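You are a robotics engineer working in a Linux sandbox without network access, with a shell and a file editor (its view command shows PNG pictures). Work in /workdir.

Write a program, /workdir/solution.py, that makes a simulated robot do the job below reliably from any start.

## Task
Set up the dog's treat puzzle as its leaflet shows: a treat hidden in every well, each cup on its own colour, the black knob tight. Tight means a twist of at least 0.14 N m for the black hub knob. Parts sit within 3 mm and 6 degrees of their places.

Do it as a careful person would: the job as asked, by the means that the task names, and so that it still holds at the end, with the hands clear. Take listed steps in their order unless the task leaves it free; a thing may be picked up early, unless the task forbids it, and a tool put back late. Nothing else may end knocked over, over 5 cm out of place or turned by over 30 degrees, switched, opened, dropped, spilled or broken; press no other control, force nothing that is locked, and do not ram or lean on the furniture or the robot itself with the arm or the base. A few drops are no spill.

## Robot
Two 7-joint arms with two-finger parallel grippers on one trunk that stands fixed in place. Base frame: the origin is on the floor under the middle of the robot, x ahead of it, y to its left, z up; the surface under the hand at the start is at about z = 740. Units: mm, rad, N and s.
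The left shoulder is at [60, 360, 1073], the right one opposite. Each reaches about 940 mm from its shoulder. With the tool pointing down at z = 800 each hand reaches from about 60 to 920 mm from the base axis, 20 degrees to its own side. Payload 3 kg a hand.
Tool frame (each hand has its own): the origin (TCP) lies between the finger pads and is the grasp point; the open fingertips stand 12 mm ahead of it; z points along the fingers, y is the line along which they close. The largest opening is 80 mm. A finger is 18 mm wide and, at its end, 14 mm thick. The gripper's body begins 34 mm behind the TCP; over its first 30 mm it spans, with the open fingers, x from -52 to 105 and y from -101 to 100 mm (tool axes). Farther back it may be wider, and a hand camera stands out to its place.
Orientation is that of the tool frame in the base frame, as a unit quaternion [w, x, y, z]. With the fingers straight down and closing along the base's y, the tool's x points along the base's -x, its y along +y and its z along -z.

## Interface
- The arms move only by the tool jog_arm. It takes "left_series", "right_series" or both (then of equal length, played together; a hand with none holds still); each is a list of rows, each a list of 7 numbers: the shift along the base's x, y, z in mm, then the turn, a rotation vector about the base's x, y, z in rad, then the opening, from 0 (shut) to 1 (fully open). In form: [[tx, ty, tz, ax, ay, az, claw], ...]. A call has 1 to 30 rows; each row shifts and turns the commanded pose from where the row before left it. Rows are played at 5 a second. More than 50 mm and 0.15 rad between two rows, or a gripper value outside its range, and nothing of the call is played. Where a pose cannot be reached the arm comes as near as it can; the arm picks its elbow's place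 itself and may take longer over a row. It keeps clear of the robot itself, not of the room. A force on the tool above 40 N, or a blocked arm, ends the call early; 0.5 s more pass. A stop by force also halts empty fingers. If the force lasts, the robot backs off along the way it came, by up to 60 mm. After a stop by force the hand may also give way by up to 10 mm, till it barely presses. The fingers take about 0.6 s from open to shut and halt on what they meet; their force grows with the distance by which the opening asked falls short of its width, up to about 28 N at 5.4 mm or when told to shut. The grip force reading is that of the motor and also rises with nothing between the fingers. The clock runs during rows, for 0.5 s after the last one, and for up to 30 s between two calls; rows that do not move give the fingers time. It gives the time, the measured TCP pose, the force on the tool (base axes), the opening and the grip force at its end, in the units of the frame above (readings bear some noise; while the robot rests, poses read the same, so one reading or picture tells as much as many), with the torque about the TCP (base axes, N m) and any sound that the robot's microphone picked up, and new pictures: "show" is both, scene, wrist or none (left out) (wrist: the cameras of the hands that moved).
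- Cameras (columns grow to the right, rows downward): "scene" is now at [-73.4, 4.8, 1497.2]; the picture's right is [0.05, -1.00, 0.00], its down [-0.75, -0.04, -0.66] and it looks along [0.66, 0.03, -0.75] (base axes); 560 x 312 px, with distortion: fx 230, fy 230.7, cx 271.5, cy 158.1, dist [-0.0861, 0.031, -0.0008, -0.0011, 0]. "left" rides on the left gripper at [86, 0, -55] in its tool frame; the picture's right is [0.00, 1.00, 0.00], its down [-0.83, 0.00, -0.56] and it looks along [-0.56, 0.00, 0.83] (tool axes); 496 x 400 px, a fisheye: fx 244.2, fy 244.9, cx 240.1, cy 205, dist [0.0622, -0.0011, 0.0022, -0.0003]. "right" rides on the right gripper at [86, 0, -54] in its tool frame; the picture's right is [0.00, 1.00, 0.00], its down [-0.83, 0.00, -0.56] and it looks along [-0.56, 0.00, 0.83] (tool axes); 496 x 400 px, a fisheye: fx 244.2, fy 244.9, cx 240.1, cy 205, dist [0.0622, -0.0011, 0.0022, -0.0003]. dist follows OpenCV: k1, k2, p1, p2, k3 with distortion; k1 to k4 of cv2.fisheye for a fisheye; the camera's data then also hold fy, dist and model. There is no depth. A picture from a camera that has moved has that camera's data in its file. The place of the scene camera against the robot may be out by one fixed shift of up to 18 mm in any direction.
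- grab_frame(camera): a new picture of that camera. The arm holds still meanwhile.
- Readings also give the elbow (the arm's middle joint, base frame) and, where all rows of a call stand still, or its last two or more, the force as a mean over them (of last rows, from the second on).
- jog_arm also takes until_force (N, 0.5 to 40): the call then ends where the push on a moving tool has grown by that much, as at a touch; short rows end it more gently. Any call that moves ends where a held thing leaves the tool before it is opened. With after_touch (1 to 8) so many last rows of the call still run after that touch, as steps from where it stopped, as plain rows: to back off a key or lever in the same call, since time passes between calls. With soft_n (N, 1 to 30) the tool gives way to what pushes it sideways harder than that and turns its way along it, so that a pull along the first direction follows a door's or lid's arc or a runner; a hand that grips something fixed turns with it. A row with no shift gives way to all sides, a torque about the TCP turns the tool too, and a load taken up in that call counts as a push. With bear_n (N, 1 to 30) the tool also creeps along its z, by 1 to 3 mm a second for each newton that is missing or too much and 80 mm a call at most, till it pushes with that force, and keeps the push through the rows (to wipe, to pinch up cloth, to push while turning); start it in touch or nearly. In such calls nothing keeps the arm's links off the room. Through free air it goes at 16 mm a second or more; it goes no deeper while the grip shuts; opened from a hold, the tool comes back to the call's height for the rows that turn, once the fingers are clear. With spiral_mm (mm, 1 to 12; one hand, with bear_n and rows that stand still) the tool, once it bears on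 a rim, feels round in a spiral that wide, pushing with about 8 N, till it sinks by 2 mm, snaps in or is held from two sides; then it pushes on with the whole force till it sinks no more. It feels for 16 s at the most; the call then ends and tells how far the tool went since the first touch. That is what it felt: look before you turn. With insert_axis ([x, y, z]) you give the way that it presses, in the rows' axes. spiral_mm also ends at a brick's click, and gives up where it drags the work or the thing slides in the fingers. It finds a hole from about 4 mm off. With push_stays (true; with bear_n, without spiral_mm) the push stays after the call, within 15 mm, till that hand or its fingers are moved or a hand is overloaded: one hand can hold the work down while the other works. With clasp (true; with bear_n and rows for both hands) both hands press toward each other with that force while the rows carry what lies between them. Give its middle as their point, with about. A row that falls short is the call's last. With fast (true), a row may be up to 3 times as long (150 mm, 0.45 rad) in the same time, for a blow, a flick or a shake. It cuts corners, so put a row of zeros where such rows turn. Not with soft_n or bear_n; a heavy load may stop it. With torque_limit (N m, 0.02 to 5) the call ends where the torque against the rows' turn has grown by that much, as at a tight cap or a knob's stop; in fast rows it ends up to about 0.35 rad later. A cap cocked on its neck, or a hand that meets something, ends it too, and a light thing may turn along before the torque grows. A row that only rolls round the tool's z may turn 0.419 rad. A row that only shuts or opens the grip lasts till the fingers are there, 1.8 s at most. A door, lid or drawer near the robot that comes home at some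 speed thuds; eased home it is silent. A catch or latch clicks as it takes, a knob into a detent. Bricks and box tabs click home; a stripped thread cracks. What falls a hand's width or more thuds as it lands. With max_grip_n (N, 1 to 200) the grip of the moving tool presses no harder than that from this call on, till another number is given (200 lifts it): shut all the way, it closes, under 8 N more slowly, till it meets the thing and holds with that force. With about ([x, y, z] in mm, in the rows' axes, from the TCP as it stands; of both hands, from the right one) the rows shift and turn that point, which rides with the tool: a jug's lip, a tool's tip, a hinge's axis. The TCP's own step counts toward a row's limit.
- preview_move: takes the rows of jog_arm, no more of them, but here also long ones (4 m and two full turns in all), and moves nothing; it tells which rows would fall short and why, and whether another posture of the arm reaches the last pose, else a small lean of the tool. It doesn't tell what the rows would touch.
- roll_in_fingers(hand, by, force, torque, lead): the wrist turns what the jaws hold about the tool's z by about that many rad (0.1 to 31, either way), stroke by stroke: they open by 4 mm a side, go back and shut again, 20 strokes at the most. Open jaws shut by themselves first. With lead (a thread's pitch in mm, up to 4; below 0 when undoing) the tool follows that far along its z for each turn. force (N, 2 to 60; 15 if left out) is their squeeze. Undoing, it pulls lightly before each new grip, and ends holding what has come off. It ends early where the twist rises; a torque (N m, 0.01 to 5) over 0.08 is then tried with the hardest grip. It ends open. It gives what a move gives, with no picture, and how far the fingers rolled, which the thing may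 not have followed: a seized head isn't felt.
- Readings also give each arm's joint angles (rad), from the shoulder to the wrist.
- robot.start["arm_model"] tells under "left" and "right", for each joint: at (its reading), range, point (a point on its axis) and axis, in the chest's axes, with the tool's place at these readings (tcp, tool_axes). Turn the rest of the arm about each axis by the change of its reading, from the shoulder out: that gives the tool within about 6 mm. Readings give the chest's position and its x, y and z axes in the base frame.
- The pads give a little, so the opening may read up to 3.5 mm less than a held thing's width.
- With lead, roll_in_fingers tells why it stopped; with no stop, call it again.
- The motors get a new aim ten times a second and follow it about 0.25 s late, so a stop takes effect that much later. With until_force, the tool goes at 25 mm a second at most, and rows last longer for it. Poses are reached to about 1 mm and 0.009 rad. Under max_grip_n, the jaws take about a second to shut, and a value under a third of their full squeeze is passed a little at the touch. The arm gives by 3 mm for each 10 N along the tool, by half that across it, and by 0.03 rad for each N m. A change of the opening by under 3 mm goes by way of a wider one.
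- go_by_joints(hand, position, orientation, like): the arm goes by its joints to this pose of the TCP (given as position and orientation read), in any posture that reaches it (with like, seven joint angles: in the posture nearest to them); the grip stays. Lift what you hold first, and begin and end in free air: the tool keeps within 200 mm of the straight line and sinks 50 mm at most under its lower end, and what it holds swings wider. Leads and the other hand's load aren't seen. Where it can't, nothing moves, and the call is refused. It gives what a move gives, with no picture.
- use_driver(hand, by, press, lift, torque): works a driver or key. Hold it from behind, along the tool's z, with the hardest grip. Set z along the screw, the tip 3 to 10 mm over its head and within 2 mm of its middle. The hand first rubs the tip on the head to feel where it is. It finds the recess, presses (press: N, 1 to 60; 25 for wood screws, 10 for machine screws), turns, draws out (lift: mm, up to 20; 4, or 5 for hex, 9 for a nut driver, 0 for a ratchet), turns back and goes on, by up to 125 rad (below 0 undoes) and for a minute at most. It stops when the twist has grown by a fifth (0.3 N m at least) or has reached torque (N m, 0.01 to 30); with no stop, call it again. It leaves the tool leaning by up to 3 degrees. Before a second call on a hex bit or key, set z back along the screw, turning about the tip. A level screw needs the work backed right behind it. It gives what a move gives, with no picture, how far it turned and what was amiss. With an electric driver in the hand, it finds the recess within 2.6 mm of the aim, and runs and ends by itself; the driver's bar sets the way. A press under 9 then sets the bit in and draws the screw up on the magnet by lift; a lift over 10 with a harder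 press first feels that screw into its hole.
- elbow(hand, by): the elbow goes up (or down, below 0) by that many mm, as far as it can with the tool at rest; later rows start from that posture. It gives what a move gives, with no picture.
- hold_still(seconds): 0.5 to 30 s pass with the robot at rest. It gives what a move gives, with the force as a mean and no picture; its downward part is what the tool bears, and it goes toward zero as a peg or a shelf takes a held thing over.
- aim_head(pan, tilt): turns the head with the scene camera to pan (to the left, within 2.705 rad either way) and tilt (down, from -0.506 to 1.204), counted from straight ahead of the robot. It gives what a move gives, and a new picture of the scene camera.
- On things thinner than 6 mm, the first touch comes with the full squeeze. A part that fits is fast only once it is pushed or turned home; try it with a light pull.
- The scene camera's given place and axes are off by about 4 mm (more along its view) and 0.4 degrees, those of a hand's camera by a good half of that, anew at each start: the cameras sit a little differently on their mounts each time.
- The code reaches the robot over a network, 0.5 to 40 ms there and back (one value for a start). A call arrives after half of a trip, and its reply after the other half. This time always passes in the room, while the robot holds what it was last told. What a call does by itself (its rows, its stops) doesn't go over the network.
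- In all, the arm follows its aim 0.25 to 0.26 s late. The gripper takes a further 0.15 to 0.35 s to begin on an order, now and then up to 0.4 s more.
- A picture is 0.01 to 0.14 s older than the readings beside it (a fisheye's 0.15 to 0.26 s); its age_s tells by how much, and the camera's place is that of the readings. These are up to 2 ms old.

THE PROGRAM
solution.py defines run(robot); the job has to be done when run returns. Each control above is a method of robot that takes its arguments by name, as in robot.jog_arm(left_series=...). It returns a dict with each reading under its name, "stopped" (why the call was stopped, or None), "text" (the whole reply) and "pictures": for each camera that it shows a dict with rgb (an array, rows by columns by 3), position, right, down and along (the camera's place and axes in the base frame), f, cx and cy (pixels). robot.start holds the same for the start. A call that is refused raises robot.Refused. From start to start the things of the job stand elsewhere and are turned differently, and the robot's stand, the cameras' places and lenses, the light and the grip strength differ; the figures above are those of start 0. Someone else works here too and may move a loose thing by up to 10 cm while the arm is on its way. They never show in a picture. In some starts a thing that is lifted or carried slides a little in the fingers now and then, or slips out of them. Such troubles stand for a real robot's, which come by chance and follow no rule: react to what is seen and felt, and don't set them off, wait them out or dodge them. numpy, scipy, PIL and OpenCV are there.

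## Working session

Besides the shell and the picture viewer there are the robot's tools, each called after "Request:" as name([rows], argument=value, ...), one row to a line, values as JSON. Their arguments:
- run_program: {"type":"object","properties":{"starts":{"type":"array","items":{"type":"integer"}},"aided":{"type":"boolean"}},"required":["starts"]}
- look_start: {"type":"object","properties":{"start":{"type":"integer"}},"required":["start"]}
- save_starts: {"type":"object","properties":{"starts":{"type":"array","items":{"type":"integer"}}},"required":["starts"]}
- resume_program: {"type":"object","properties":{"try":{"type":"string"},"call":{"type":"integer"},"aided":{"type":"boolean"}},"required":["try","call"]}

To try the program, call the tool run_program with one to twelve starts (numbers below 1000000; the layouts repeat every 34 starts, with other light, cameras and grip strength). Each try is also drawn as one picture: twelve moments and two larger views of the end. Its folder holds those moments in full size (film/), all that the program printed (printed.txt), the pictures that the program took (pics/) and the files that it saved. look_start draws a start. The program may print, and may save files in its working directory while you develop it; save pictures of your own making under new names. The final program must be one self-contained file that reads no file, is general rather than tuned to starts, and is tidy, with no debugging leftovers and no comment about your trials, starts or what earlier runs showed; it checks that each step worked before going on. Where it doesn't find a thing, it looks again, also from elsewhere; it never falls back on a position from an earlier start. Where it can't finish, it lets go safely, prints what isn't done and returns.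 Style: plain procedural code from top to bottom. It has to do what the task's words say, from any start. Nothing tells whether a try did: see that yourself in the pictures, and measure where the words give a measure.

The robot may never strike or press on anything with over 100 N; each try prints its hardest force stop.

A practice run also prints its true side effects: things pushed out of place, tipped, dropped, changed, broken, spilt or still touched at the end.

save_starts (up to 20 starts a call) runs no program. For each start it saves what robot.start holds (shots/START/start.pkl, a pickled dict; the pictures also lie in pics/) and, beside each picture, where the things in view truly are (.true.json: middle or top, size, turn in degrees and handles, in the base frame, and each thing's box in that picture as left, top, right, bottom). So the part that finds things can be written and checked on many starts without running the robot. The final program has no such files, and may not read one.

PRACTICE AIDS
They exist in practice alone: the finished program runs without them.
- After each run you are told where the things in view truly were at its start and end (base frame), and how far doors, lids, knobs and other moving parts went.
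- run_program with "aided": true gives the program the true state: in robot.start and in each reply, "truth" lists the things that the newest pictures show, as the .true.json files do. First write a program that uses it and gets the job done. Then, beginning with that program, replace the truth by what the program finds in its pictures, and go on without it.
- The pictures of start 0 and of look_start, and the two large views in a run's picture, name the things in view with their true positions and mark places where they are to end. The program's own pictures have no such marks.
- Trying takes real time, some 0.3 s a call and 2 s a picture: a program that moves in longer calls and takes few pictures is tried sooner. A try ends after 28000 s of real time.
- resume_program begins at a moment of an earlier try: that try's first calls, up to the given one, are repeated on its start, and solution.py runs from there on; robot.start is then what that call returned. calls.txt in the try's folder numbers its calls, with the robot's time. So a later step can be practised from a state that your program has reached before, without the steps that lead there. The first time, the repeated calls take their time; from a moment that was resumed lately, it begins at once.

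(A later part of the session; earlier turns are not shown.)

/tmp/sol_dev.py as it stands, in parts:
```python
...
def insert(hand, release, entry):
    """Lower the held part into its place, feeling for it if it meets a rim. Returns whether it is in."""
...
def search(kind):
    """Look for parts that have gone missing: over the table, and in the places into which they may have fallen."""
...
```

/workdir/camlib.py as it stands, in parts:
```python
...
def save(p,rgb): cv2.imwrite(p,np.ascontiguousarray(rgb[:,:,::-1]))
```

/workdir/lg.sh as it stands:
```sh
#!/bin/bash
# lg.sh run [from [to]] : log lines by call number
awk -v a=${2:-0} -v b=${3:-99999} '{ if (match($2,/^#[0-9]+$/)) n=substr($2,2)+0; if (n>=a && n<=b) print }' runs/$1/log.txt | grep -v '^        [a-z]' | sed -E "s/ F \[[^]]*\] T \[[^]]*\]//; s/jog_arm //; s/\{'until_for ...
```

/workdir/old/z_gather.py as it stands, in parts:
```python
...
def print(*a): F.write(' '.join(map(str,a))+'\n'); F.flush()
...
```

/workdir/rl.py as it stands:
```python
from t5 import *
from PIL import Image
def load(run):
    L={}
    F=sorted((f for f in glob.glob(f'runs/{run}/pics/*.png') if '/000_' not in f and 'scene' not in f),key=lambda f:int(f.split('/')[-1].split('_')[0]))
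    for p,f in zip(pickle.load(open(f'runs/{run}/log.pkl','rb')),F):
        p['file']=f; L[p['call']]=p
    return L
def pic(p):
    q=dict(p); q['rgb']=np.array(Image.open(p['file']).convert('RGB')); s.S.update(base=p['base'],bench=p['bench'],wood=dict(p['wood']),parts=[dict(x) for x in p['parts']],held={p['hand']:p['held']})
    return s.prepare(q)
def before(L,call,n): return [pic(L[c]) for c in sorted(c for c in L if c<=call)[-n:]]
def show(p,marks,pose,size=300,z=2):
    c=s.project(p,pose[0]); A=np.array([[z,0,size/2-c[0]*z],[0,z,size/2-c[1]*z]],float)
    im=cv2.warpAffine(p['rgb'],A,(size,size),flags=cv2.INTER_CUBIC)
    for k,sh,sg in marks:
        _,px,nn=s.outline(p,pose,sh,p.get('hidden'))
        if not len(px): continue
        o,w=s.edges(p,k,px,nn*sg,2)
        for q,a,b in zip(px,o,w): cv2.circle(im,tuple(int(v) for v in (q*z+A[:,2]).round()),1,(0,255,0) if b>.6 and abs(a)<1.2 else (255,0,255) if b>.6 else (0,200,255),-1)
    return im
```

```bash
cd /workdir; n=$(grep -m1 "bring cover" runs/014_start19/log.txt | grep -o '#[0-9]*' | tr -d '#'); W=200 ./lg.sh 014_start19 $n $((n+150)) | grep -v PREVIEW; grep -E "offset_of -> treat" runs/014_start19/log.txt | cut -c1-150
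```

```text
#337 follow_base -> True [755.2 52.4 776. ] y0.04 [78 83]
#337 offset_of -> treat ([ 0.2 -0.1 -1.4] l1 y-0.0) [60 55] fill0.76 goal-true err[-0.5 0.3 -0. ] t0 y-83.0
#337 bring cover [-50. 95. 15.] barred 0
#343 inspect -> left cover([-158.8 117.3 -12. ] l0 y81.2) s2.00 err[ 0.1 0.6 -0. ] t0 y171.0
#343 make_plan -> left ([-158.8 117.3 -1. ] l0 y-98.8) o36 None
#346 still_there -> [-0. -0.1 -0.5] err[ 0.1 0.5 -0.5] t0 y171.0 [86 74 95] fill0.99
#351 pick -> True w17.2 [cover ([ 0.2 -0. 11.6] l0 y180.0)]
#353 check_hold -> ([-0.1 0.6 11.3] l0 y-179.9) pitch-0.1 err[-0.3 0.2 -0. ] t0 y-90.0 [96] [96] [96] [95]
#353 follow_base -> True [756.1 52.7 776. ] y0.35 [77]
#358 > uf4 [-49.5 94.1 26.4] w 17.2 TOUCH 
#358 lower -> 0.1 ([-49.4 95.1 15. ] l0 y-179.6) xy[ 0.1 -0.4]
#369 > uf2 [29.6 94.8 28.1] w 0.1 TOUCH 
#376 follow_base -> True [755. 52.2 776. ] y0.06 [83 86]
#376 offset_of -> cover ([ 0.7 0.7 -0.8] l1 y-0.3) [99 99] fill0.99 goal-true err[-1.1 0.3 -0. ] t0 y-90.0
#376 bring cover [-50. -95. 15.] barred 0
#382 inspect -> left cover([-226. -25. -20.9] l0 y149.0) s1.82 err[-0.1 0.2 0.1] t0 y59.0
#382 make_plan -> left ([-226. -25. -9.9] l0 y-31.0) o36 None
#385 still_there -> [-0.2 -0.2 -0.6] err[-0.3 0. -0.5] t0 y59.0 [77 63 83] fill0.97
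#391 pick -> True w17.7 [cover ([-0. 0. 10.8] l0 y-180.0)]
#393 check_hold -> ([-0.2 0.6 10.6] l0 y-179.8) pitch-0.1 err[ 0.4 0.5 -0.3] t1 y89.0 [89] [91] [91] [90]
#393 follow_base -> True [755.2 52.9 776. ] y0.35 [76]
#400 > uf4 [-49. -95.1 25.5] w 17.7 TOUCH 
#400 lower -> -0.1 ([-49.1 -94.7 15. ] l0 y-179.7) xy[0.3 0.1]
#409 > uf3 [ 2.9 -93. 28.3] w 0.1 | None left hand out of reach, approached as far as the arm can: row 18 (row 18: the arm is stretched; short by 5.0 mm and 0.0 rad)
#410 > uf2 [ 3.3 -92.1 28.8] w 0.1 | None left hand out of reach, approached as far as the arm can: row 5 (row 5: the arm is stretched; short by 3.0 mm and 0.0 rad)
#414 > uf3 [ 4.1 -89.5 27.3] w 0.1 | None left hand out of reach, approached as far as the arm can: row 3 (row 3: the arm is stretched; short by 4.0 mm and 0.0 rad)
#415 > uf2 [ 7. -87.4 28.5] w 0.1 | None left hand out of reach, approached as far as the arm can: row 11 (row 11: the arm is stretched; short by 4.0 mm and 0.0 rad)
#419 > uf3 [ 0.2 -97.7 28.1] w 0.1 | None left hand out of reach, approached as far as the arm can: row 2 (row 2: the arm is stretched; short by 5.0 mm and 0.0 rad)
#420 > uf2 [ 1.9 -95.9 27.3] w 0.1 | None left hand out of reach, approached as far as the arm can: row 5 (row 5: the arm is stretched; short by 3.0 mm and 0.0 rad)
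#427 follow_base -> True [754.8 52. 776. ] y-0.06 [79 72]
#427 offset_of -> cover None [0 0] fill0.97 goal-true err[21.7 -0. 0. ] t0 y90.0
#430 follow_base -> True [754.8 52.2 776. ] y0.04 [72 78]
#430 offset_of -> cover None [0 0] fill0.97 goal-true err[21.9 0.3 0. ] t0 y90.0
#433 follow_base -> True [754.6 52.3 776. ] y0.11 [80 73]
#433 offset_of -> cover None [0 0] fill0.97 goal-true err[21.8 0.4 0. ] t0 y90.0
#433 check -> NOT SET cover (50, -95, 15)
#433 search cover
#433 survey
#470 update -> 
#470 survey -> None
#470 bring cover [-50. -95. 15.] barred 0
#485 inspect -> right GONE cover([ 29.6 -94. 14.9] l0 y1.4) s1.39 err[ 1.5 1.3 -0.1] t0 y90.0
#485 search cover
#485 survey
 162.5 #102  offset_of -> treat ([-0.6 -0.6 -0.2] l0 y-0.0) [79 67] fill0.92 goal-true err[-0.1  0.3 -0. ] t0 y166.0
 210.3 #134  offset_of -> treat ([ 1.  -0.9 -0.2] l1 y-0.0) [81 76] fill0.95 goal-true err[-0.3  0.8  0. ] t0 y47.0
 252.8 #161  offset_of -> treat ([-0.9  0.3 -1. ] l2 y-0.0) [65 72] fill0.99 goal-true err[ 0.1  0.2 -0. ] t0 y6.0
 293.0 #187  offset_of -> treat ([-1.1  0.8 -0.7] l3 y-0.0) [74 78] fill0.96 goal-true err[1.  0.1 0. ] t0 y71.0
 357.4 #229  offset_of -> treat ([ 0.4  0.6 -1.1] l1 y0.0) [63 57] fill0.77 goal-true err[-0.1 -0.9  0. ] t0 y10.0
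 472.2 #280  offset_of -> treat ([ 0.4 -0.2 -1.4] l1 y-0.0) [63 51] fill0.77 goal-true err[-0.5  0.1  0. ] t0 y127.0
 591.5 #337  offset_of -> treat ([ 0.2 -0.1 -1.4] l1 y-0.0) [60 55] fill0.76 goal-true err[-0.5  0.3 -0. ] t0 y-83.0
```

```bash
cd /workdir; n=$(grep -m1 "bring peg" runs/014_start1/log.txt | grep -o '#[0-9]*' | tr -d '#'); W=200 ./lg.sh 014_start1 $n 505 | grep -v PREVIEW; echo ...; W=220 ./lg.sh 014_start1 597 999 | awk '/PREVIEW/{n++; if(n>3) next} {print}' | head -60
```

```text
#403 follow_base -> True [654.9 1.4 775.7] y0.00 [79 74]
#403 offset_of -> cover ([0.5 0.1 0.3] l1 y-0.3) [93 97] fill0.98 goal-true err[-1.1 -0.6 -0.3] t0 y-90.0
#403 bring peg [12 95 6] barred 0
#410 inspect -> right peg([ 127.5 -266.9 -4.9] l0 y0.0) s1.79 err[-0.6 0.5 -0.2] t0 y117.0
#410 make_plan -> right ([ 127.5 -266.9 12.6] l0 y45.0) o41 None
#413 still_there -> [ 0.2 -0.1 0.5] err[-0.4 0.3 0.3] t0 y117.0 [71 86 84] fill0.87
#419 pick -> True w21.9 [peg ([-0.4 0. 17.9] l0 y45.0)]
#421 check_hold -> ([-0.5 0.1 17.8] l0 y45.0) pitch-0.3 err[-0.1 0.6 0.1] t1 y103.0 [53] [55] [56] [55]
#421 follow_base -> True [654.7 1.7 775.7] y0.03 [78]
#428 lower -> 0.4 ([11.8 95.3 6. ] l0 y-15.0) xy[0.2 0.3]
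#436 follow_base -> True [654.9 2.2 775.7] y0.10 [81 72]
#436 offset_of -> peg ([-0.7 -0.1 2. ] l1 y-0.0) [97 94] fill0.99 goal-true err[-0.3 0.2 -0.3] t0 y103.0
#436 bring peg [ 12 -95 6] barred 0
#436 make_plan -> right ([ 114.8 -314.6 -9.9] l27 y-37.9) o41 [([ -90.1 -240. -5. ] l0 y0.0) [0]]
#442 inspect -> right peg([ 125.1 -322.8 -16. ] l88 y142.2) s1.52 err[-2. 1.6 -0.3] t87 y-129.0
#442 make_plan -> right ([ 116.2 -315.9 -10.2] l28 y-37.8) o41 [([ -90.1 -240. -5. ] l0 y0.0) [0]]
#445 still_there -> MOVED [70 70 54]
#445 pick -> False w41.0 None
#445 bring peg [ 12 -95 6] barred 1
#445 make_plan -> right ([ 116.2 -315.9 -10.2] l28 y-37.8) o41 [([ -90.1 -240. -5. ] l0 y0.0) [0]]
#451 inspect -> right peg([ 125. -322.4 -16.1] l88 y141.8) s1.52 err[-2.1 2. -0.4] t87 y-129.0
#451 make_plan -> right ([ 115.5 -315. -9.7] l6 y-38.2) o41 [([ -90.1 -240. -15.7] l90 y180.0) [-90 90]]
#454 still_there -> [-0.2 0. -0.3] err[-2.3 2. -0.7] t87 y-129.0 [71 73 65] fill0.53
#460 pick -> True w22.0 [peg ([-11.6 -0. 7.5] l98 y-180.0)]
#460 put_aside right ([ -90.1 -240. -15.7] l90 y180.0) [-90 90]
#462 check_hold -> ([-11.5 -0.1 7.5] l97 y180.0) pitch82.5 err[-0.1 -0.1 -1.3] t87 y-92.0 [5] [10] [15] [15]
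#465 > uf2 [-101.7 -240. -10.8] w 22.2 TOUCH 
#465 lower -> -1.1 ([ -90.1 -240. -15.7] l90 y180.0) xy[ 0.8 -0.1]
#467 bring peg [ 12 -95 6] barred 1
#473 inspect -> right peg([ -90.5 -240. -16. ] l87 y178.6) s1.57 err[-1.6 -0.6 -0.3] t87 y-92.0
#473 make_plan -> right ([-108.4 -239.5 -10.6] l35 y-1.4) o41 None
#476 still_there -> MOVED [84 70 10]
#476 pick -> False w40.9 None
#476 bring peg [ 12 -95 6] barred 2
#482 inspect -> right peg([ -90.5 -240. -16. ] l88 y178.7) s1.63 err[-1.6 -0.6 -0.3] t87 y-92.0
#482 make_plan -> left ([-108.5 -239.6 -10.7] l35 y-1.3) o41 None
#483 make_plan -> right ([-106.1 -239.6 -8.7] l43 y178.7) o41 None
#487 still_there -> [-0.2 0.4 -0.7] err[-1.8 -0.2 -1. ] t87 y-92.0 [84 76 77] fill0.91
#493 pick -> True w22.0 [peg ([ 6.3 0. 16.4] l45 y-0.0)]
#495 check_hold -> ([ 6.4 0.4 16.5] l45 y-0.0) pitch-44.9 err[0.7 0.8 1.8] t1 y95.0 [19] [20] [23] [10]
#495 follow_base -> True [654.5 1.8 775.7] y0.21 [79]
#501 lower -> -1.6 ([ 12. -94.5 12. ] l0 y30.2) xy[0.7 0.7]
...
#597 follow_base -> True [650.4 -0.6 775.7] y-0.47 [70 61]
#597 offset_of -> knob ([-3.1 -0.1 0.2] l0 y-0.0) [67 65] fill0.75 goal-true err[ 3.4 -0.6 -0.3] t0 y47.0
#600 follow_base -> True [647.5 -0.6 775.7] y-0.41 [72 75]
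#600 offset_of -> knob ([-0.2 -0.1 0.4] l1 y-0.0) [65 91] fill0.78 goal-true err[ 0.5 -0.6 -0.3] t0 y47.0
#600 bring green [75 0 17] barred 0
#606 inspect -> left green([-265.2 -209.2 -19. ] l0 y0.0) s2.14 err[ 0.7 0.1 -0.3] t0 y-55.0
#606 make_plan -> left ([-265.2 -209.2 -8. ] l0 y-105.0) o62 None
#609 still_there -> [-0.1 0.1 -0.1] err[ 0.6 0.2 -0.4] t0 y-55.0 [96 95 92] fill0.94
#613 pick -> True w40.9 [green ([ 0.1 0. 11.6] l0 y-105.0)]
#614 > {} [-172.7 -150.3 74.3] w 0.0 | STOP hardest press of base, trunk or arm so far: 48 N / stops so far: 14 / stopped in row 9 (left hand): the held thing left the tool; the commanded pose is now the measured one
#614 travel -> FAILED left ([67.6 -2.6 75.6] l0 y-75.4) ([-172.7 -150.3 74.3] l0 y-96.5) [0.531, 0.667, 0.389, 1.756, -0.339, 0.789, -0.6]
#614 look_for_lost left
#620 update -> 
#620 look_for_lost -> None
#620 bring green [75 0 17] barred 0
#620 make_plan -> left ([-368.1 -198.7 -15.1] l51 y0.9) o62 [([-280. -159.9 -14. ] l90 y120.0) [-90 90]]
#621 PREVIEW left hand would fall short: row 5 (row 5: the arm would meet the other arm; short by 43.0 mm and 0.052 rad; no clear posture reaches the last pose from here; it does with the tool turned by [0.0, -0.262, 0.0
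#622 PREVIEW left hand would fall short: row 4, 5, 6 (row 4: the arm would meet the other arm; short by 9.0 mm and 0.0 rad; no clear posture reaches the last pose from here; it does with the tool turned by [0.0, -0.262, 
#626 PREVIEW left hand would fall short: row 1, 2, 3 (row 1: the arm would meet the other arm; short by 4.0 mm and 0.0 rad; no clear posture reaches the last pose from here; it does with the tool turned by [-0.192, 0.192
#634 inspect -> left green([-363.5 -199.2 -19. ] l2 y112.0) s2.07 err[-0.6 -0.8 -0.3] t180 y-138.0
#634 make_plan -> right ([-367.6 -199.8 -14.7] l45 y6.4) o62 [([-280. -159.9 -14. ] l90 y180.0) [-90 90]]
#635 make_plan -> left ([-371.1 -198.2 -15.3] l52 y-8.7) o62 [([-280. -159.9 -14. ] l90 y120.0) [-90 90]]
#636 make_plan -> right ([-362.7 -194.6 -12.7] l51 y82.4) o62 [([-280. -159.9 -14. ] l90 y120.0) [-90 90]]
#637 make_plan -> right ([-365.2 -194.9 -12.7] l51 y112.0) o62 [([-280. -159.9 -14. ] l90 y120.0) [-90 90]]
#638 make_plan -> right ([-360.4 -195.6 -12.8] l52 y52.7) o62 [([-280. -159.9 -14. ] l90 y120.0) [-90 90]]
#639 make_plan -> right ([-367.2 -196.4 -12.7] l51 y141.6) o62 [([-280. -159.9 -14. ] l90 y120.0) [-90 90]]
#640 make_plan -> left ([-367. -199.8 -14.2] l37 y6.5) o62 [([-280. -159.9 -14. ] l90 y180.0) [-90 90]]
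#643 still_there -> [ 0.1 0.2 -0.7] err[-0.5 -0.6 -1. ] t180 y-138.0 [88 89 81] fill0.95
#648 pick -> True w43.2 [green ([-0.1 -0. 5.9] l38 y-105.0)]
#648 put_aside left ([-280. -159.9 -14. ] l90 y180.0) [-90 90]
#649 > {} [-346.5 -191. 72. ] w 43.2 | None left hand out of reach, approached as far as the arm can: row 8 (row 8: the arm would meet the other arm; short by 6.0 mm and 0.087 rad) / hardest press of base, trunk or arm s
#649 travel -> FAILED left ([-275.5 -159.9 72.6] l53 y-0.0) ([-346.5 -191. 72. ] l18 y4.8) [1.728, 0.557, -0.541, 2.047, -0.052, 0.583, 1.386]
#649 put_away left ([67.6 -2.5 17. ] l0 y-0.4)
#649 put_aside left ([-240. -119.9 -19. ] l0 y0.0) [-90 -45 45 90]
#650 > {} [-346.4 -191.2 73.3] w 43.2 | None left hand out of reach, approached as far as the arm can: row 2 (row 2: the arm would meet the other arm; short by 6.0 mm and 0.122 rad) / hardest press of base, trunk or arm 
#650 travel -> FAILED left ([-241.2 -124.3 72.6] l53 y-105.0) ([-346.4 -191.2 73.3] l18 y4.6) [1.73, 0.557, -0.543, 2.042, -0.056, 0.599, 1.386]
#650 put_away -> None
#650 clear_hands
#651 > uf3 [-345.6 -189.8 -10.6] w 43.2 TOUCH 
#654 real 1975.5951344966888 cpu 469.085083307
```

```bash
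cd /workdir; W=200 ./lg.sh 014_start1 501 558 | grep -v -E "PREVIEW|FAILED|leant"; grep -c -E "held thing left" runs/01[14]_start*/log.txt | tr '\n' ' '; echo; grep -E "held thing left" runs/01[14]_start*/log.txt | cut -c1-110;  python3 - <<'E'
import pickle
P=pickle.load(open('/workdir/runs/014_start1/log.pkl','rb'))
last=None
for p in P:
    if p['call']>495:
        t=[(x['centre'],x['tilt']) for x in p['truth'] if 'peg' in x['name'] and x['centre'][1]<0]
        if t and t!=last: print(p['call'],t); last=t
E
```

```text
#501 lower -> -1.6 ([ 12. -94.5 12. ] l0 y30.2) xy[0.7 0.7]
#509 follow_base -> True [654.5 1.8 775.7] y0.03 [83 72]
#509 offset_of -> peg ([ 0.4 -0.2 -0. ] l1 y-0.0) [95 95] fill0.93 goal-true err[-0.4 -0.1 -0.3] t0 y95.0
#509 bring wheel [ 0 0 10] barred 0
#516 inspect -> left wheel([ 54.5 250. -17. ] l0 y-0.1) s1.83 err[-0.6 -0.6 -0.3] t0 y-90.0
#516 make_plan -> left ([ 54.5 250. -7. ] l0 y-75.1) o45 None
#518 pick -> False w44.9 None
#518 bring wheel [ 0 0 10] barred 1
#524 inspect -> left wheel([ 55. 250. -17.] l0 y0.1) s1.86 err[-0.1 -0.7 -0.3] t0 y-90.0
#524 make_plan -> left ([ 55. 250. -7.] l0 y-104.9) o45 None
#526 pick -> False w45.2 None
#526 bring wheel [ 0 0 10] barred 2
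#532 inspect -> left wheel([ 54.9 250.1 -17. ] l0 y-0.1) s1.79 err[-0.2 -0.5 -0.3] t0 y-90.0
#532 make_plan -> left ([ 54.9 250.1 -7. ] l0 y-45.1) o45 None
#535 still_there -> [0. 0.1 0.4] err[-0.2 -0.4 0. ] t0 y-90.0 [85 64 74] fill0.87
#541 pick -> True w26.7 [wheel ([-0.5 0. 9.8] l0 y-45.0)]
#543 check_hold -> ([-0.8 -0.1 10.3] l0 y-45.0) pitch-0.1 err[-0.3 0.1 -0.3] t0 y-90.0 [72] [73] [73] [73]
#543 follow_base -> True [654.9 1.7 775.7] y-0.00 [70]
#550 lower -> 0.3 ([-0. 0.4 10. ] l0 y-0.0) xy[-0. -0.]
#558 follow_base -> True [654.7 1.3 775.7] y0.03 [72 77]
#558 offset_of -> wheel ([-0.2 0.3 0.6] l1 y0.1) [58 57] fill0.85 goal-true err[-0.3 -0.7 -0.3] t0 y-90.0
#558 bring knob [ 0. 0. 37.] barred 0
runs/011_start100/log.txt:0 runs/011_start70/log.txt:0 runs/011_start73/log.txt:0 runs/011_start75/log.txt:0 runs/011_start83/log.txt:0 runs/011_start90/log.txt:0 runs/011_start95/log.txt:0 runs/011_start96/log.txt:0 runs/014_start0/log.txt:0 runs/014_start1/log.txt:1 runs/014_start14/log.txt:0 runs/014_start17/log.txt:1 runs/014_start19/log.txt:0 runs/014_start2/log.txt:1 runs/014_start20/log.txt:0 runs/014_start21/log.txt:0 runs/014_start22/log.txt:0 runs/014_start28/log.txt:0 runs/014_start32/log.txt:0 runs/014_start9/log.txt:0 
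runs/014_start1/log.txt:1096.7 #614   > jog_arm {} [-172.7 -150.3   74.3] F [0.1, 2.5, -0.3] T [-0.09, 0.11, 0
runs/014_start17/log.txt: 438.8 #304   > jog_arm {} [-51.4 135.3  73.6] F [0.4, -0.9, -0.3] T [0.09, -0.04, -0
runs/014_start2/log.txt: 238.6 #150   > jog_arm {} [-10.   30.5  67.1] F [0.2, 1.1, -0.7] T [-0.05, 0.01, -0.0
506 [([667.0, -93.0, 782.0], 0)]
591 [([659.0, -101.0, 795.0], 63)]
```

```bash
cd /workdir; python3 - <<'E'
import pickle
P=pickle.load(open('/workdir/runs/014_start1/log.pkl','rb'))
for p in P:
    if 500<p['call']<600:
        t=[(x['centre'],x['tilt']) for x in p['truth'] if 'peg' in x['name']]
        print(p['call'],p['hand'],p['tool'][0].round(),t)
E
cat > /tmp/v.py <<'E'
import sys; sys.path.insert(0,'/workdir')
from rl import *
L=load(sys.argv[1]); ims=[np.array(Image.open(L[int(c)]['file']).convert('RGB')) for c in sys.argv[2:]]
while len(ims)%3: ims.append(ims[0]*0)
Image.fromarray(np.vstack([np.hstack(ims[i:i+3]) for i in range(0,len(ims),3)])).save('/workdir/view/v.png')
E
cp /tmp/v.py vw.py; python3 vw.py 014_start1 558 577 591
```

```text
506 right [726. -67. 875.] [([667.0, 97.0, 782.0], 0), ([667.0, -93.0, 782.0], 0)]
509 right [ 711. -128.  864.] [([667.0, 97.0, 782.0], 0), ([667.0, -93.0, 782.0], 0)]
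513 left [698. 255. 844.] [([667.0, 97.0, 782.0], 0), ([667.0, -93.0, 782.0], 0)]
516 left [758. 294. 842.] [([667.0, 97.0, 782.0], 0), ([667.0, -93.0, 782.0], 0)]
521 left [744. 282. 837.] [([667.0, 97.0, 782.0], 0), ([667.0, -93.0, 782.0], 0)]
524 left [690. 172. 843.] [([667.0, 97.0, 782.0], 0), ([667.0, -93.0, 782.0], 0)]
529 left [703. 227. 835.] [([667.0, 97.0, 782.0], 0), ([667.0, -93.0, 782.0], 0)]
532 left [762. 192. 842.] [([667.0, 97.0, 782.0], 0), ([667.0, -93.0, 782.0], 0)]
535 left [709. 251. 806.] [([667.0, 97.0, 782.0], 0), ([667.0, -93.0, 782.0], 0)]
543 left [655.   3. 843.] [([667.0, 97.0, 782.0], 0), ([667.0, -93.0, 782.0], 0)]
555 left [655.   1. 854.] [([667.0, 97.0, 782.0], 0), ([667.0, -93.0, 782.0], 0)]
558 left [726. -12. 854.] [([667.0, 97.0, 782.0], 0), ([667.0, -93.0, 782.0], 0)]
561 left [ 465. -116.  840.] [([667.0, 97.0, 782.0], 0), ([667.0, -93.0, 782.0], 0)]
564 left [ 393. -174.  842.] [([667.0, 97.0, 782.0], 0), ([667.0, -93.0, 782.0], 0)]
567 left [ 462. -128.  800.] [([667.0, 97.0, 782.0], 0), ([667.0, -93.0, 782.0], 0)]
577 left [654.   4. 838.] [([667.0, 97.0, 782.0], 0), ([667.0, -93.0, 782.0], 0)]
591 left [655.   1. 874.] [([660.0, 94.0, 782.0], 0), ([659.0, -101.0, 795.0], 63)]
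594 left [609.  59. 872.] [([660.0, 94.0, 782.0], 0), ([659.0, -101.0, 795.0], 63)]
597 left [590. -42. 873.] [([660.0, 94.0, 782.0], 0), ([659.0, -101.0, 795.0], 63)]
```

View /workdir/view/v.png

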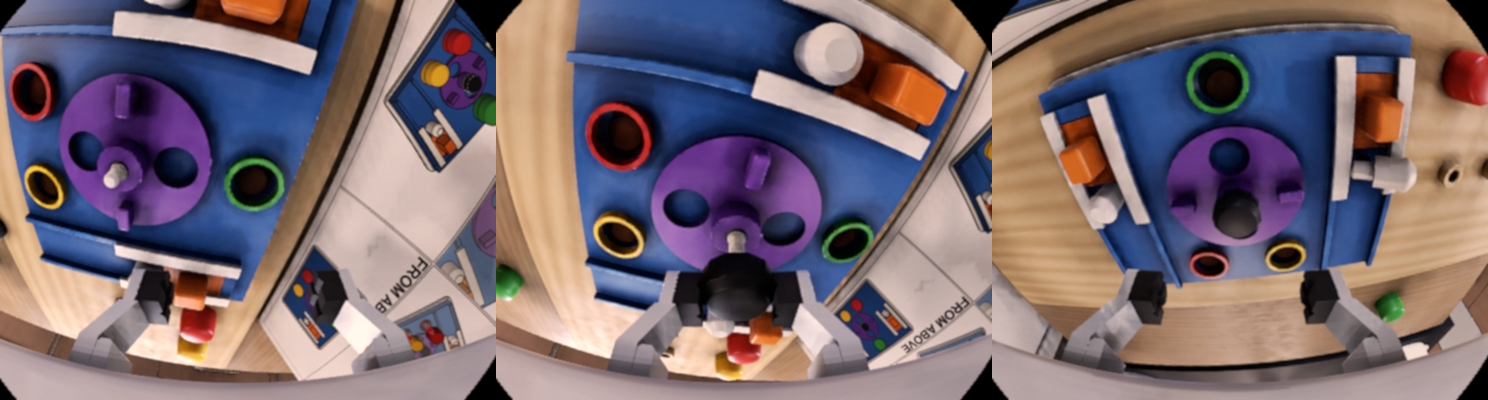

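```bash
cd /workdir; cat > solution.py <<'E'
def run(robot):
    for pan,tilt in ((1.5,0.2),(0.8,0.1),(0,-0.2),(-0.8,0.1),(-1.5,0.2),(0.9,-0.5)):
        robot.aim_head(pan=pan,tilt=tilt)
E
```

```text
(no output)
```

Request:
run_program(starts=[22])

```text
start 22: the program ran to its end; ended at 11 s after 6 calls; force stops 0; side effects: none; picture: runs/016_start22/film.png
truly, at the start (base frame, mm): liver treat middle [448.0, -45.0, 748.0], turned -171.0 degrees; liver treat middle [443.0, -3.0, 751.0], turned 93.0 degrees; liver treat middle [509.0, 208.0, 757.0], turned 7.0 degrees; liver treat middle [360.0, 22.0, 748.0], turned -12.0 degrees; liver treat middle [396.0, -25.0, 748.0], turned -78.0 degrees; liver treat middle [521.0, -231.0, 757.0], turned 57.0 degrees; liver treat middle [360.0, -108.0, 748.0], turned 46.0 degrees; red hiding cup middle [720.0, -253.0, 766.0], turned -90.0 degrees; yellow hiding cup middle [720.0, -328.0, 766.0], turned -90.0 degrees; green hiding cup middle [818.0, -346.0, 757.0], turned 114.0 degrees; orange sliding cover middle [585.0, 167.0, 764.0], turned -90.0 degrees; white locking peg middle [417.0, -86.0, 751.0], turned -102.0 degrees; orange sliding cover middle [585.0, 247.0, 764.0], turned -90.0 degrees; white locking peg middle [468.0, -279.0, 771.0], turned 104.0 degrees; purple spinner wheel middle [710.0, 202.0, 759.0], turned -90.0 degrees; black hub knob middle [480.0, -347.0, 757.0], turned 127.0 degrees
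truly, at the end (base frame, mm): liver treat middle [448.0, -45.0, 748.0], turned -171.0 degrees; liver treat middle [443.0, -3.0, 751.0], turned 93.0 degrees; liver treat middle [509.0, 208.0, 757.0], turned 7.0 degrees; liver treat middle [360.0, 22.0, 748.0], turned -12.0 degrees; liver treat middle [396.0, -25.0, 748.0], turned -78.0 degrees; liver treat middle [521.0, -231.0, 757.0], turned 57.0 degrees; liver treat middle [360.0, -108.0, 748.0], turned 46.0 degrees; red hiding cup middle [720.0, -253.0, 766.0], turned -90.0 degrees; yellow hiding cup middle [720.0, -328.0, 766.0], turned -90.0 degrees; green hiding cup middle [818.0, -346.0, 757.0], turned 114.0 degrees; orange sliding cover middle [585.0, 167.0, 764.0], turned -90.0 degrees; white locking peg middle [417.0, -86.0, 751.0], turned -102.0 degrees; orange sliding cover middle [585.0, 247.0, 764.0], turned -90.0 degrees; white locking peg middle [468.0, -279.0, 771.0], turned 104.0 degrees; purple spinner wheel middle [710.0, 202.0, 759.0], turned -90.0 degrees; black hub knob middle [480.0, -347.0, 757.0], turned 127.0 degrees
```

```bash
cd /workdir; python3 - <<'E'
from PIL import Image; import glob, numpy as np
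F=sorted(f for f in glob.glob('runs/016_start22/pics/*scene.png') if '000_' not in f); print(F)
I=[np.array(Image.open(f).convert('RGB')) for f in F]
Image.fromarray(np.vstack([np.hstack(I[:3]),np.hstack(I[3:6])])).save('view/v.png')
E
```

```text
['runs/016_start22/pics/001_scene.png', 'runs/016_start22/pics/002_scene.png', 'runs/016_start22/pics/003_scene.png', 'runs/016_start22/pics/004_scene.png', 'runs/016_start22/pics/005_scene.png', 'runs/016_start22/pics/006_scene.png']
```

View /workdir/view/v.png

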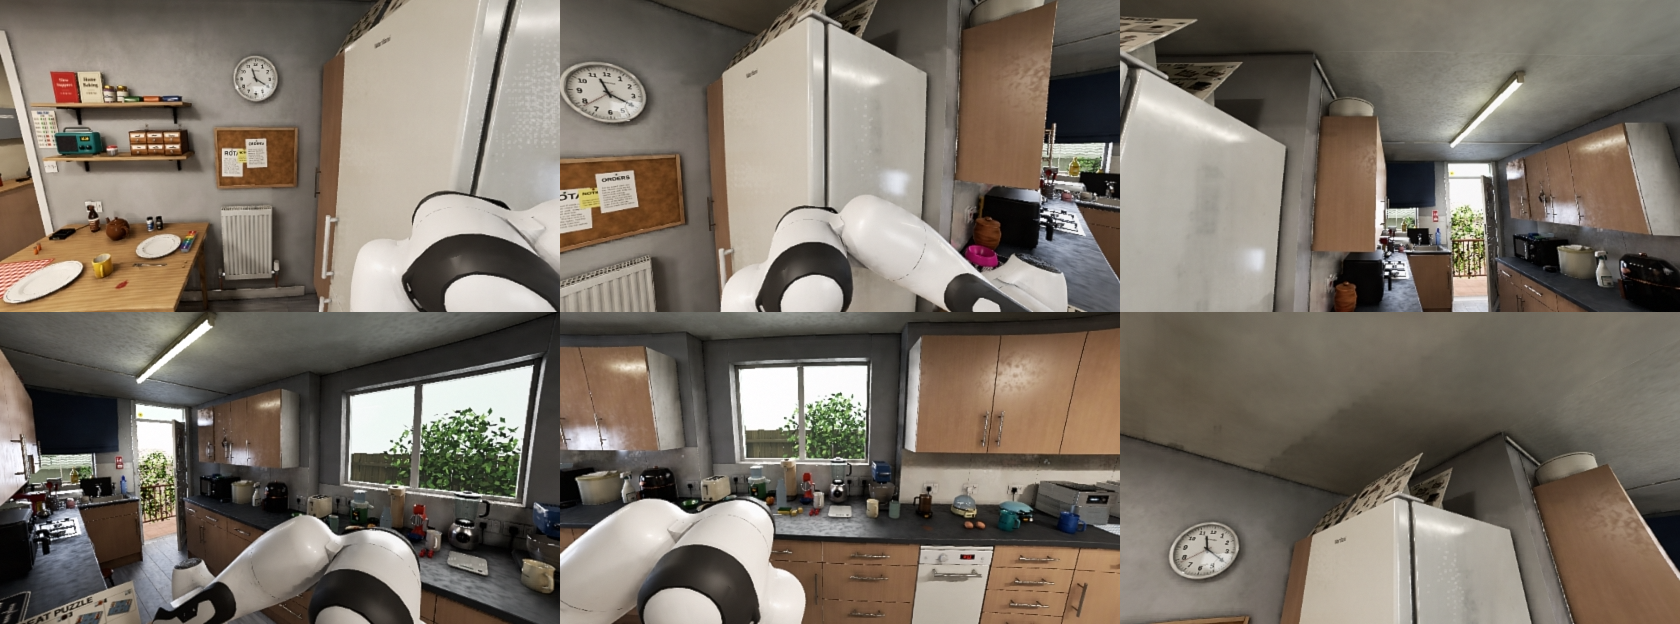

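```bash
cd /workdir; python3 - <<'E'
import glob,re
import numpy as np
for f in sorted(glob.glob('runs/01[14]_start*/log.txt')):
    L=open(f).read().split('\n'); pk=None
    for l in L:
        if ' pick -> True' in l: pk=l
        if 'check_hold' in l and pk:
            m=re.search(r'\[(\w+) \(\[(.*?)\] l(\d+)',pk); h0=np.array(m.group(2).split(),float)
            m2=re.search(r'\(\[(.*?)\] l(\d+).*?err\[(.*?)\] t(\d+) y\S+ (.*)',l)
            if not m2: continue
            h1=np.array(m2.group(1).split(),float); e=np.array(m2.group(3).split(),float)
            if np.linalg.norm(h1-h0)>1.5 or abs(int(m.group(3))-int(m2.group(2)))>2 or np.linalg.norm(e)>1.8:
                print(f[5:-8],l.split()[1],m.group(1),h0,'l',m.group(3),'->',h1,'l',m2.group(2),'err',e,'t',m2.group(4),m2.group(5))
E
```

```text
014_start1 #495 peg [ 6.3  0.  16.4] l 45 -> [ 6.4  0.4 16.5] l 45 err [0.7 0.8 1.8] t 1 [19] [20] [23] [10]
014_start1 #577 knob [-0.  0.  7.] l 0 -> [-1.3 -0.1  7.1] l 5 err [ 0.7 -1.2 -0.6] t 0 [48] [61] [61] [9]
014_start14 #117 treat [ 0.3  0.  11.9] l 0 -> [-0.9 -0.  13.1] l 4 err [-0.1  0.8 -1.4] t 1 [53] [73] [75] [12]
014_start14 #173 treat [-0.5  0.  12.1] l 0 -> [-1.5 -0.  12.6] l 3 err [ 0.3  0.2 -1.2] t 0 [47] [68] [69] [14]
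014_start14 #294 treat [-0.5 -0.   5.7] l 82 -> [-0.6  0.3  5.5] l 82 err [-1.4 -0.8 -1.1] t 88 [93] [90] [89] [33]
014_start17 #442 peg [ 0.1  0.  17.1] l 0 -> [-0.2  0.1 16.8] l 0 err [0.5 0.3 1.8] t 1 [53] [50] [53] [53]
014_start2 #87 treat [ 0.4  0.  12.1] l 0 -> [-0.8 -0.1 15.7] l 1 err [ 0.5 -0.8 -0.8] t 0 [44] [92] [93] [93]
014_start21 #464 knob [0.1 0.  6.9] l 0 -> [-1.4  0.3  7.4] l 4 err [ 1.1 -0.7 -1.3] t 0 [68] [83] [84] [10]
014_start22 #181 treat [-2.5 -0.  14.1] l 15 -> [-3.9  0.4 16.5] l 15 err [-0.3  1.1 -2.7] t 1 [65] [74] [77] [73]
014_start22 #1040 peg [ 6.8  0.  16.6] l 45 -> [ 6.8 -0.  16.5] l 45 err [-0.   0.7  1.7] t 3 [6] [7] [10] [12]
014_start28 #87 treat [ 0.1  0.  11.7] l 0 -> [-1.1 -0.2 11.9] l 3 err [-0.1 -0.5  0.1] t 0 [47] [69] [73] [14]
014_start28 #227 treat [-0.3  0.  12.1] l 0 -> [-1.7  0.2 12.9] l 1 err [-0.1 -0.4 -0.8] t 0 [79] [91] [91] [4]
014_start28 #466 knob [0.1 0.  6.8] l 0 -> [-1.5  0.2  6.9] l 6 err [ 0.5 -0.3 -0.6] t 2 [57] [70] [75] [7]
```

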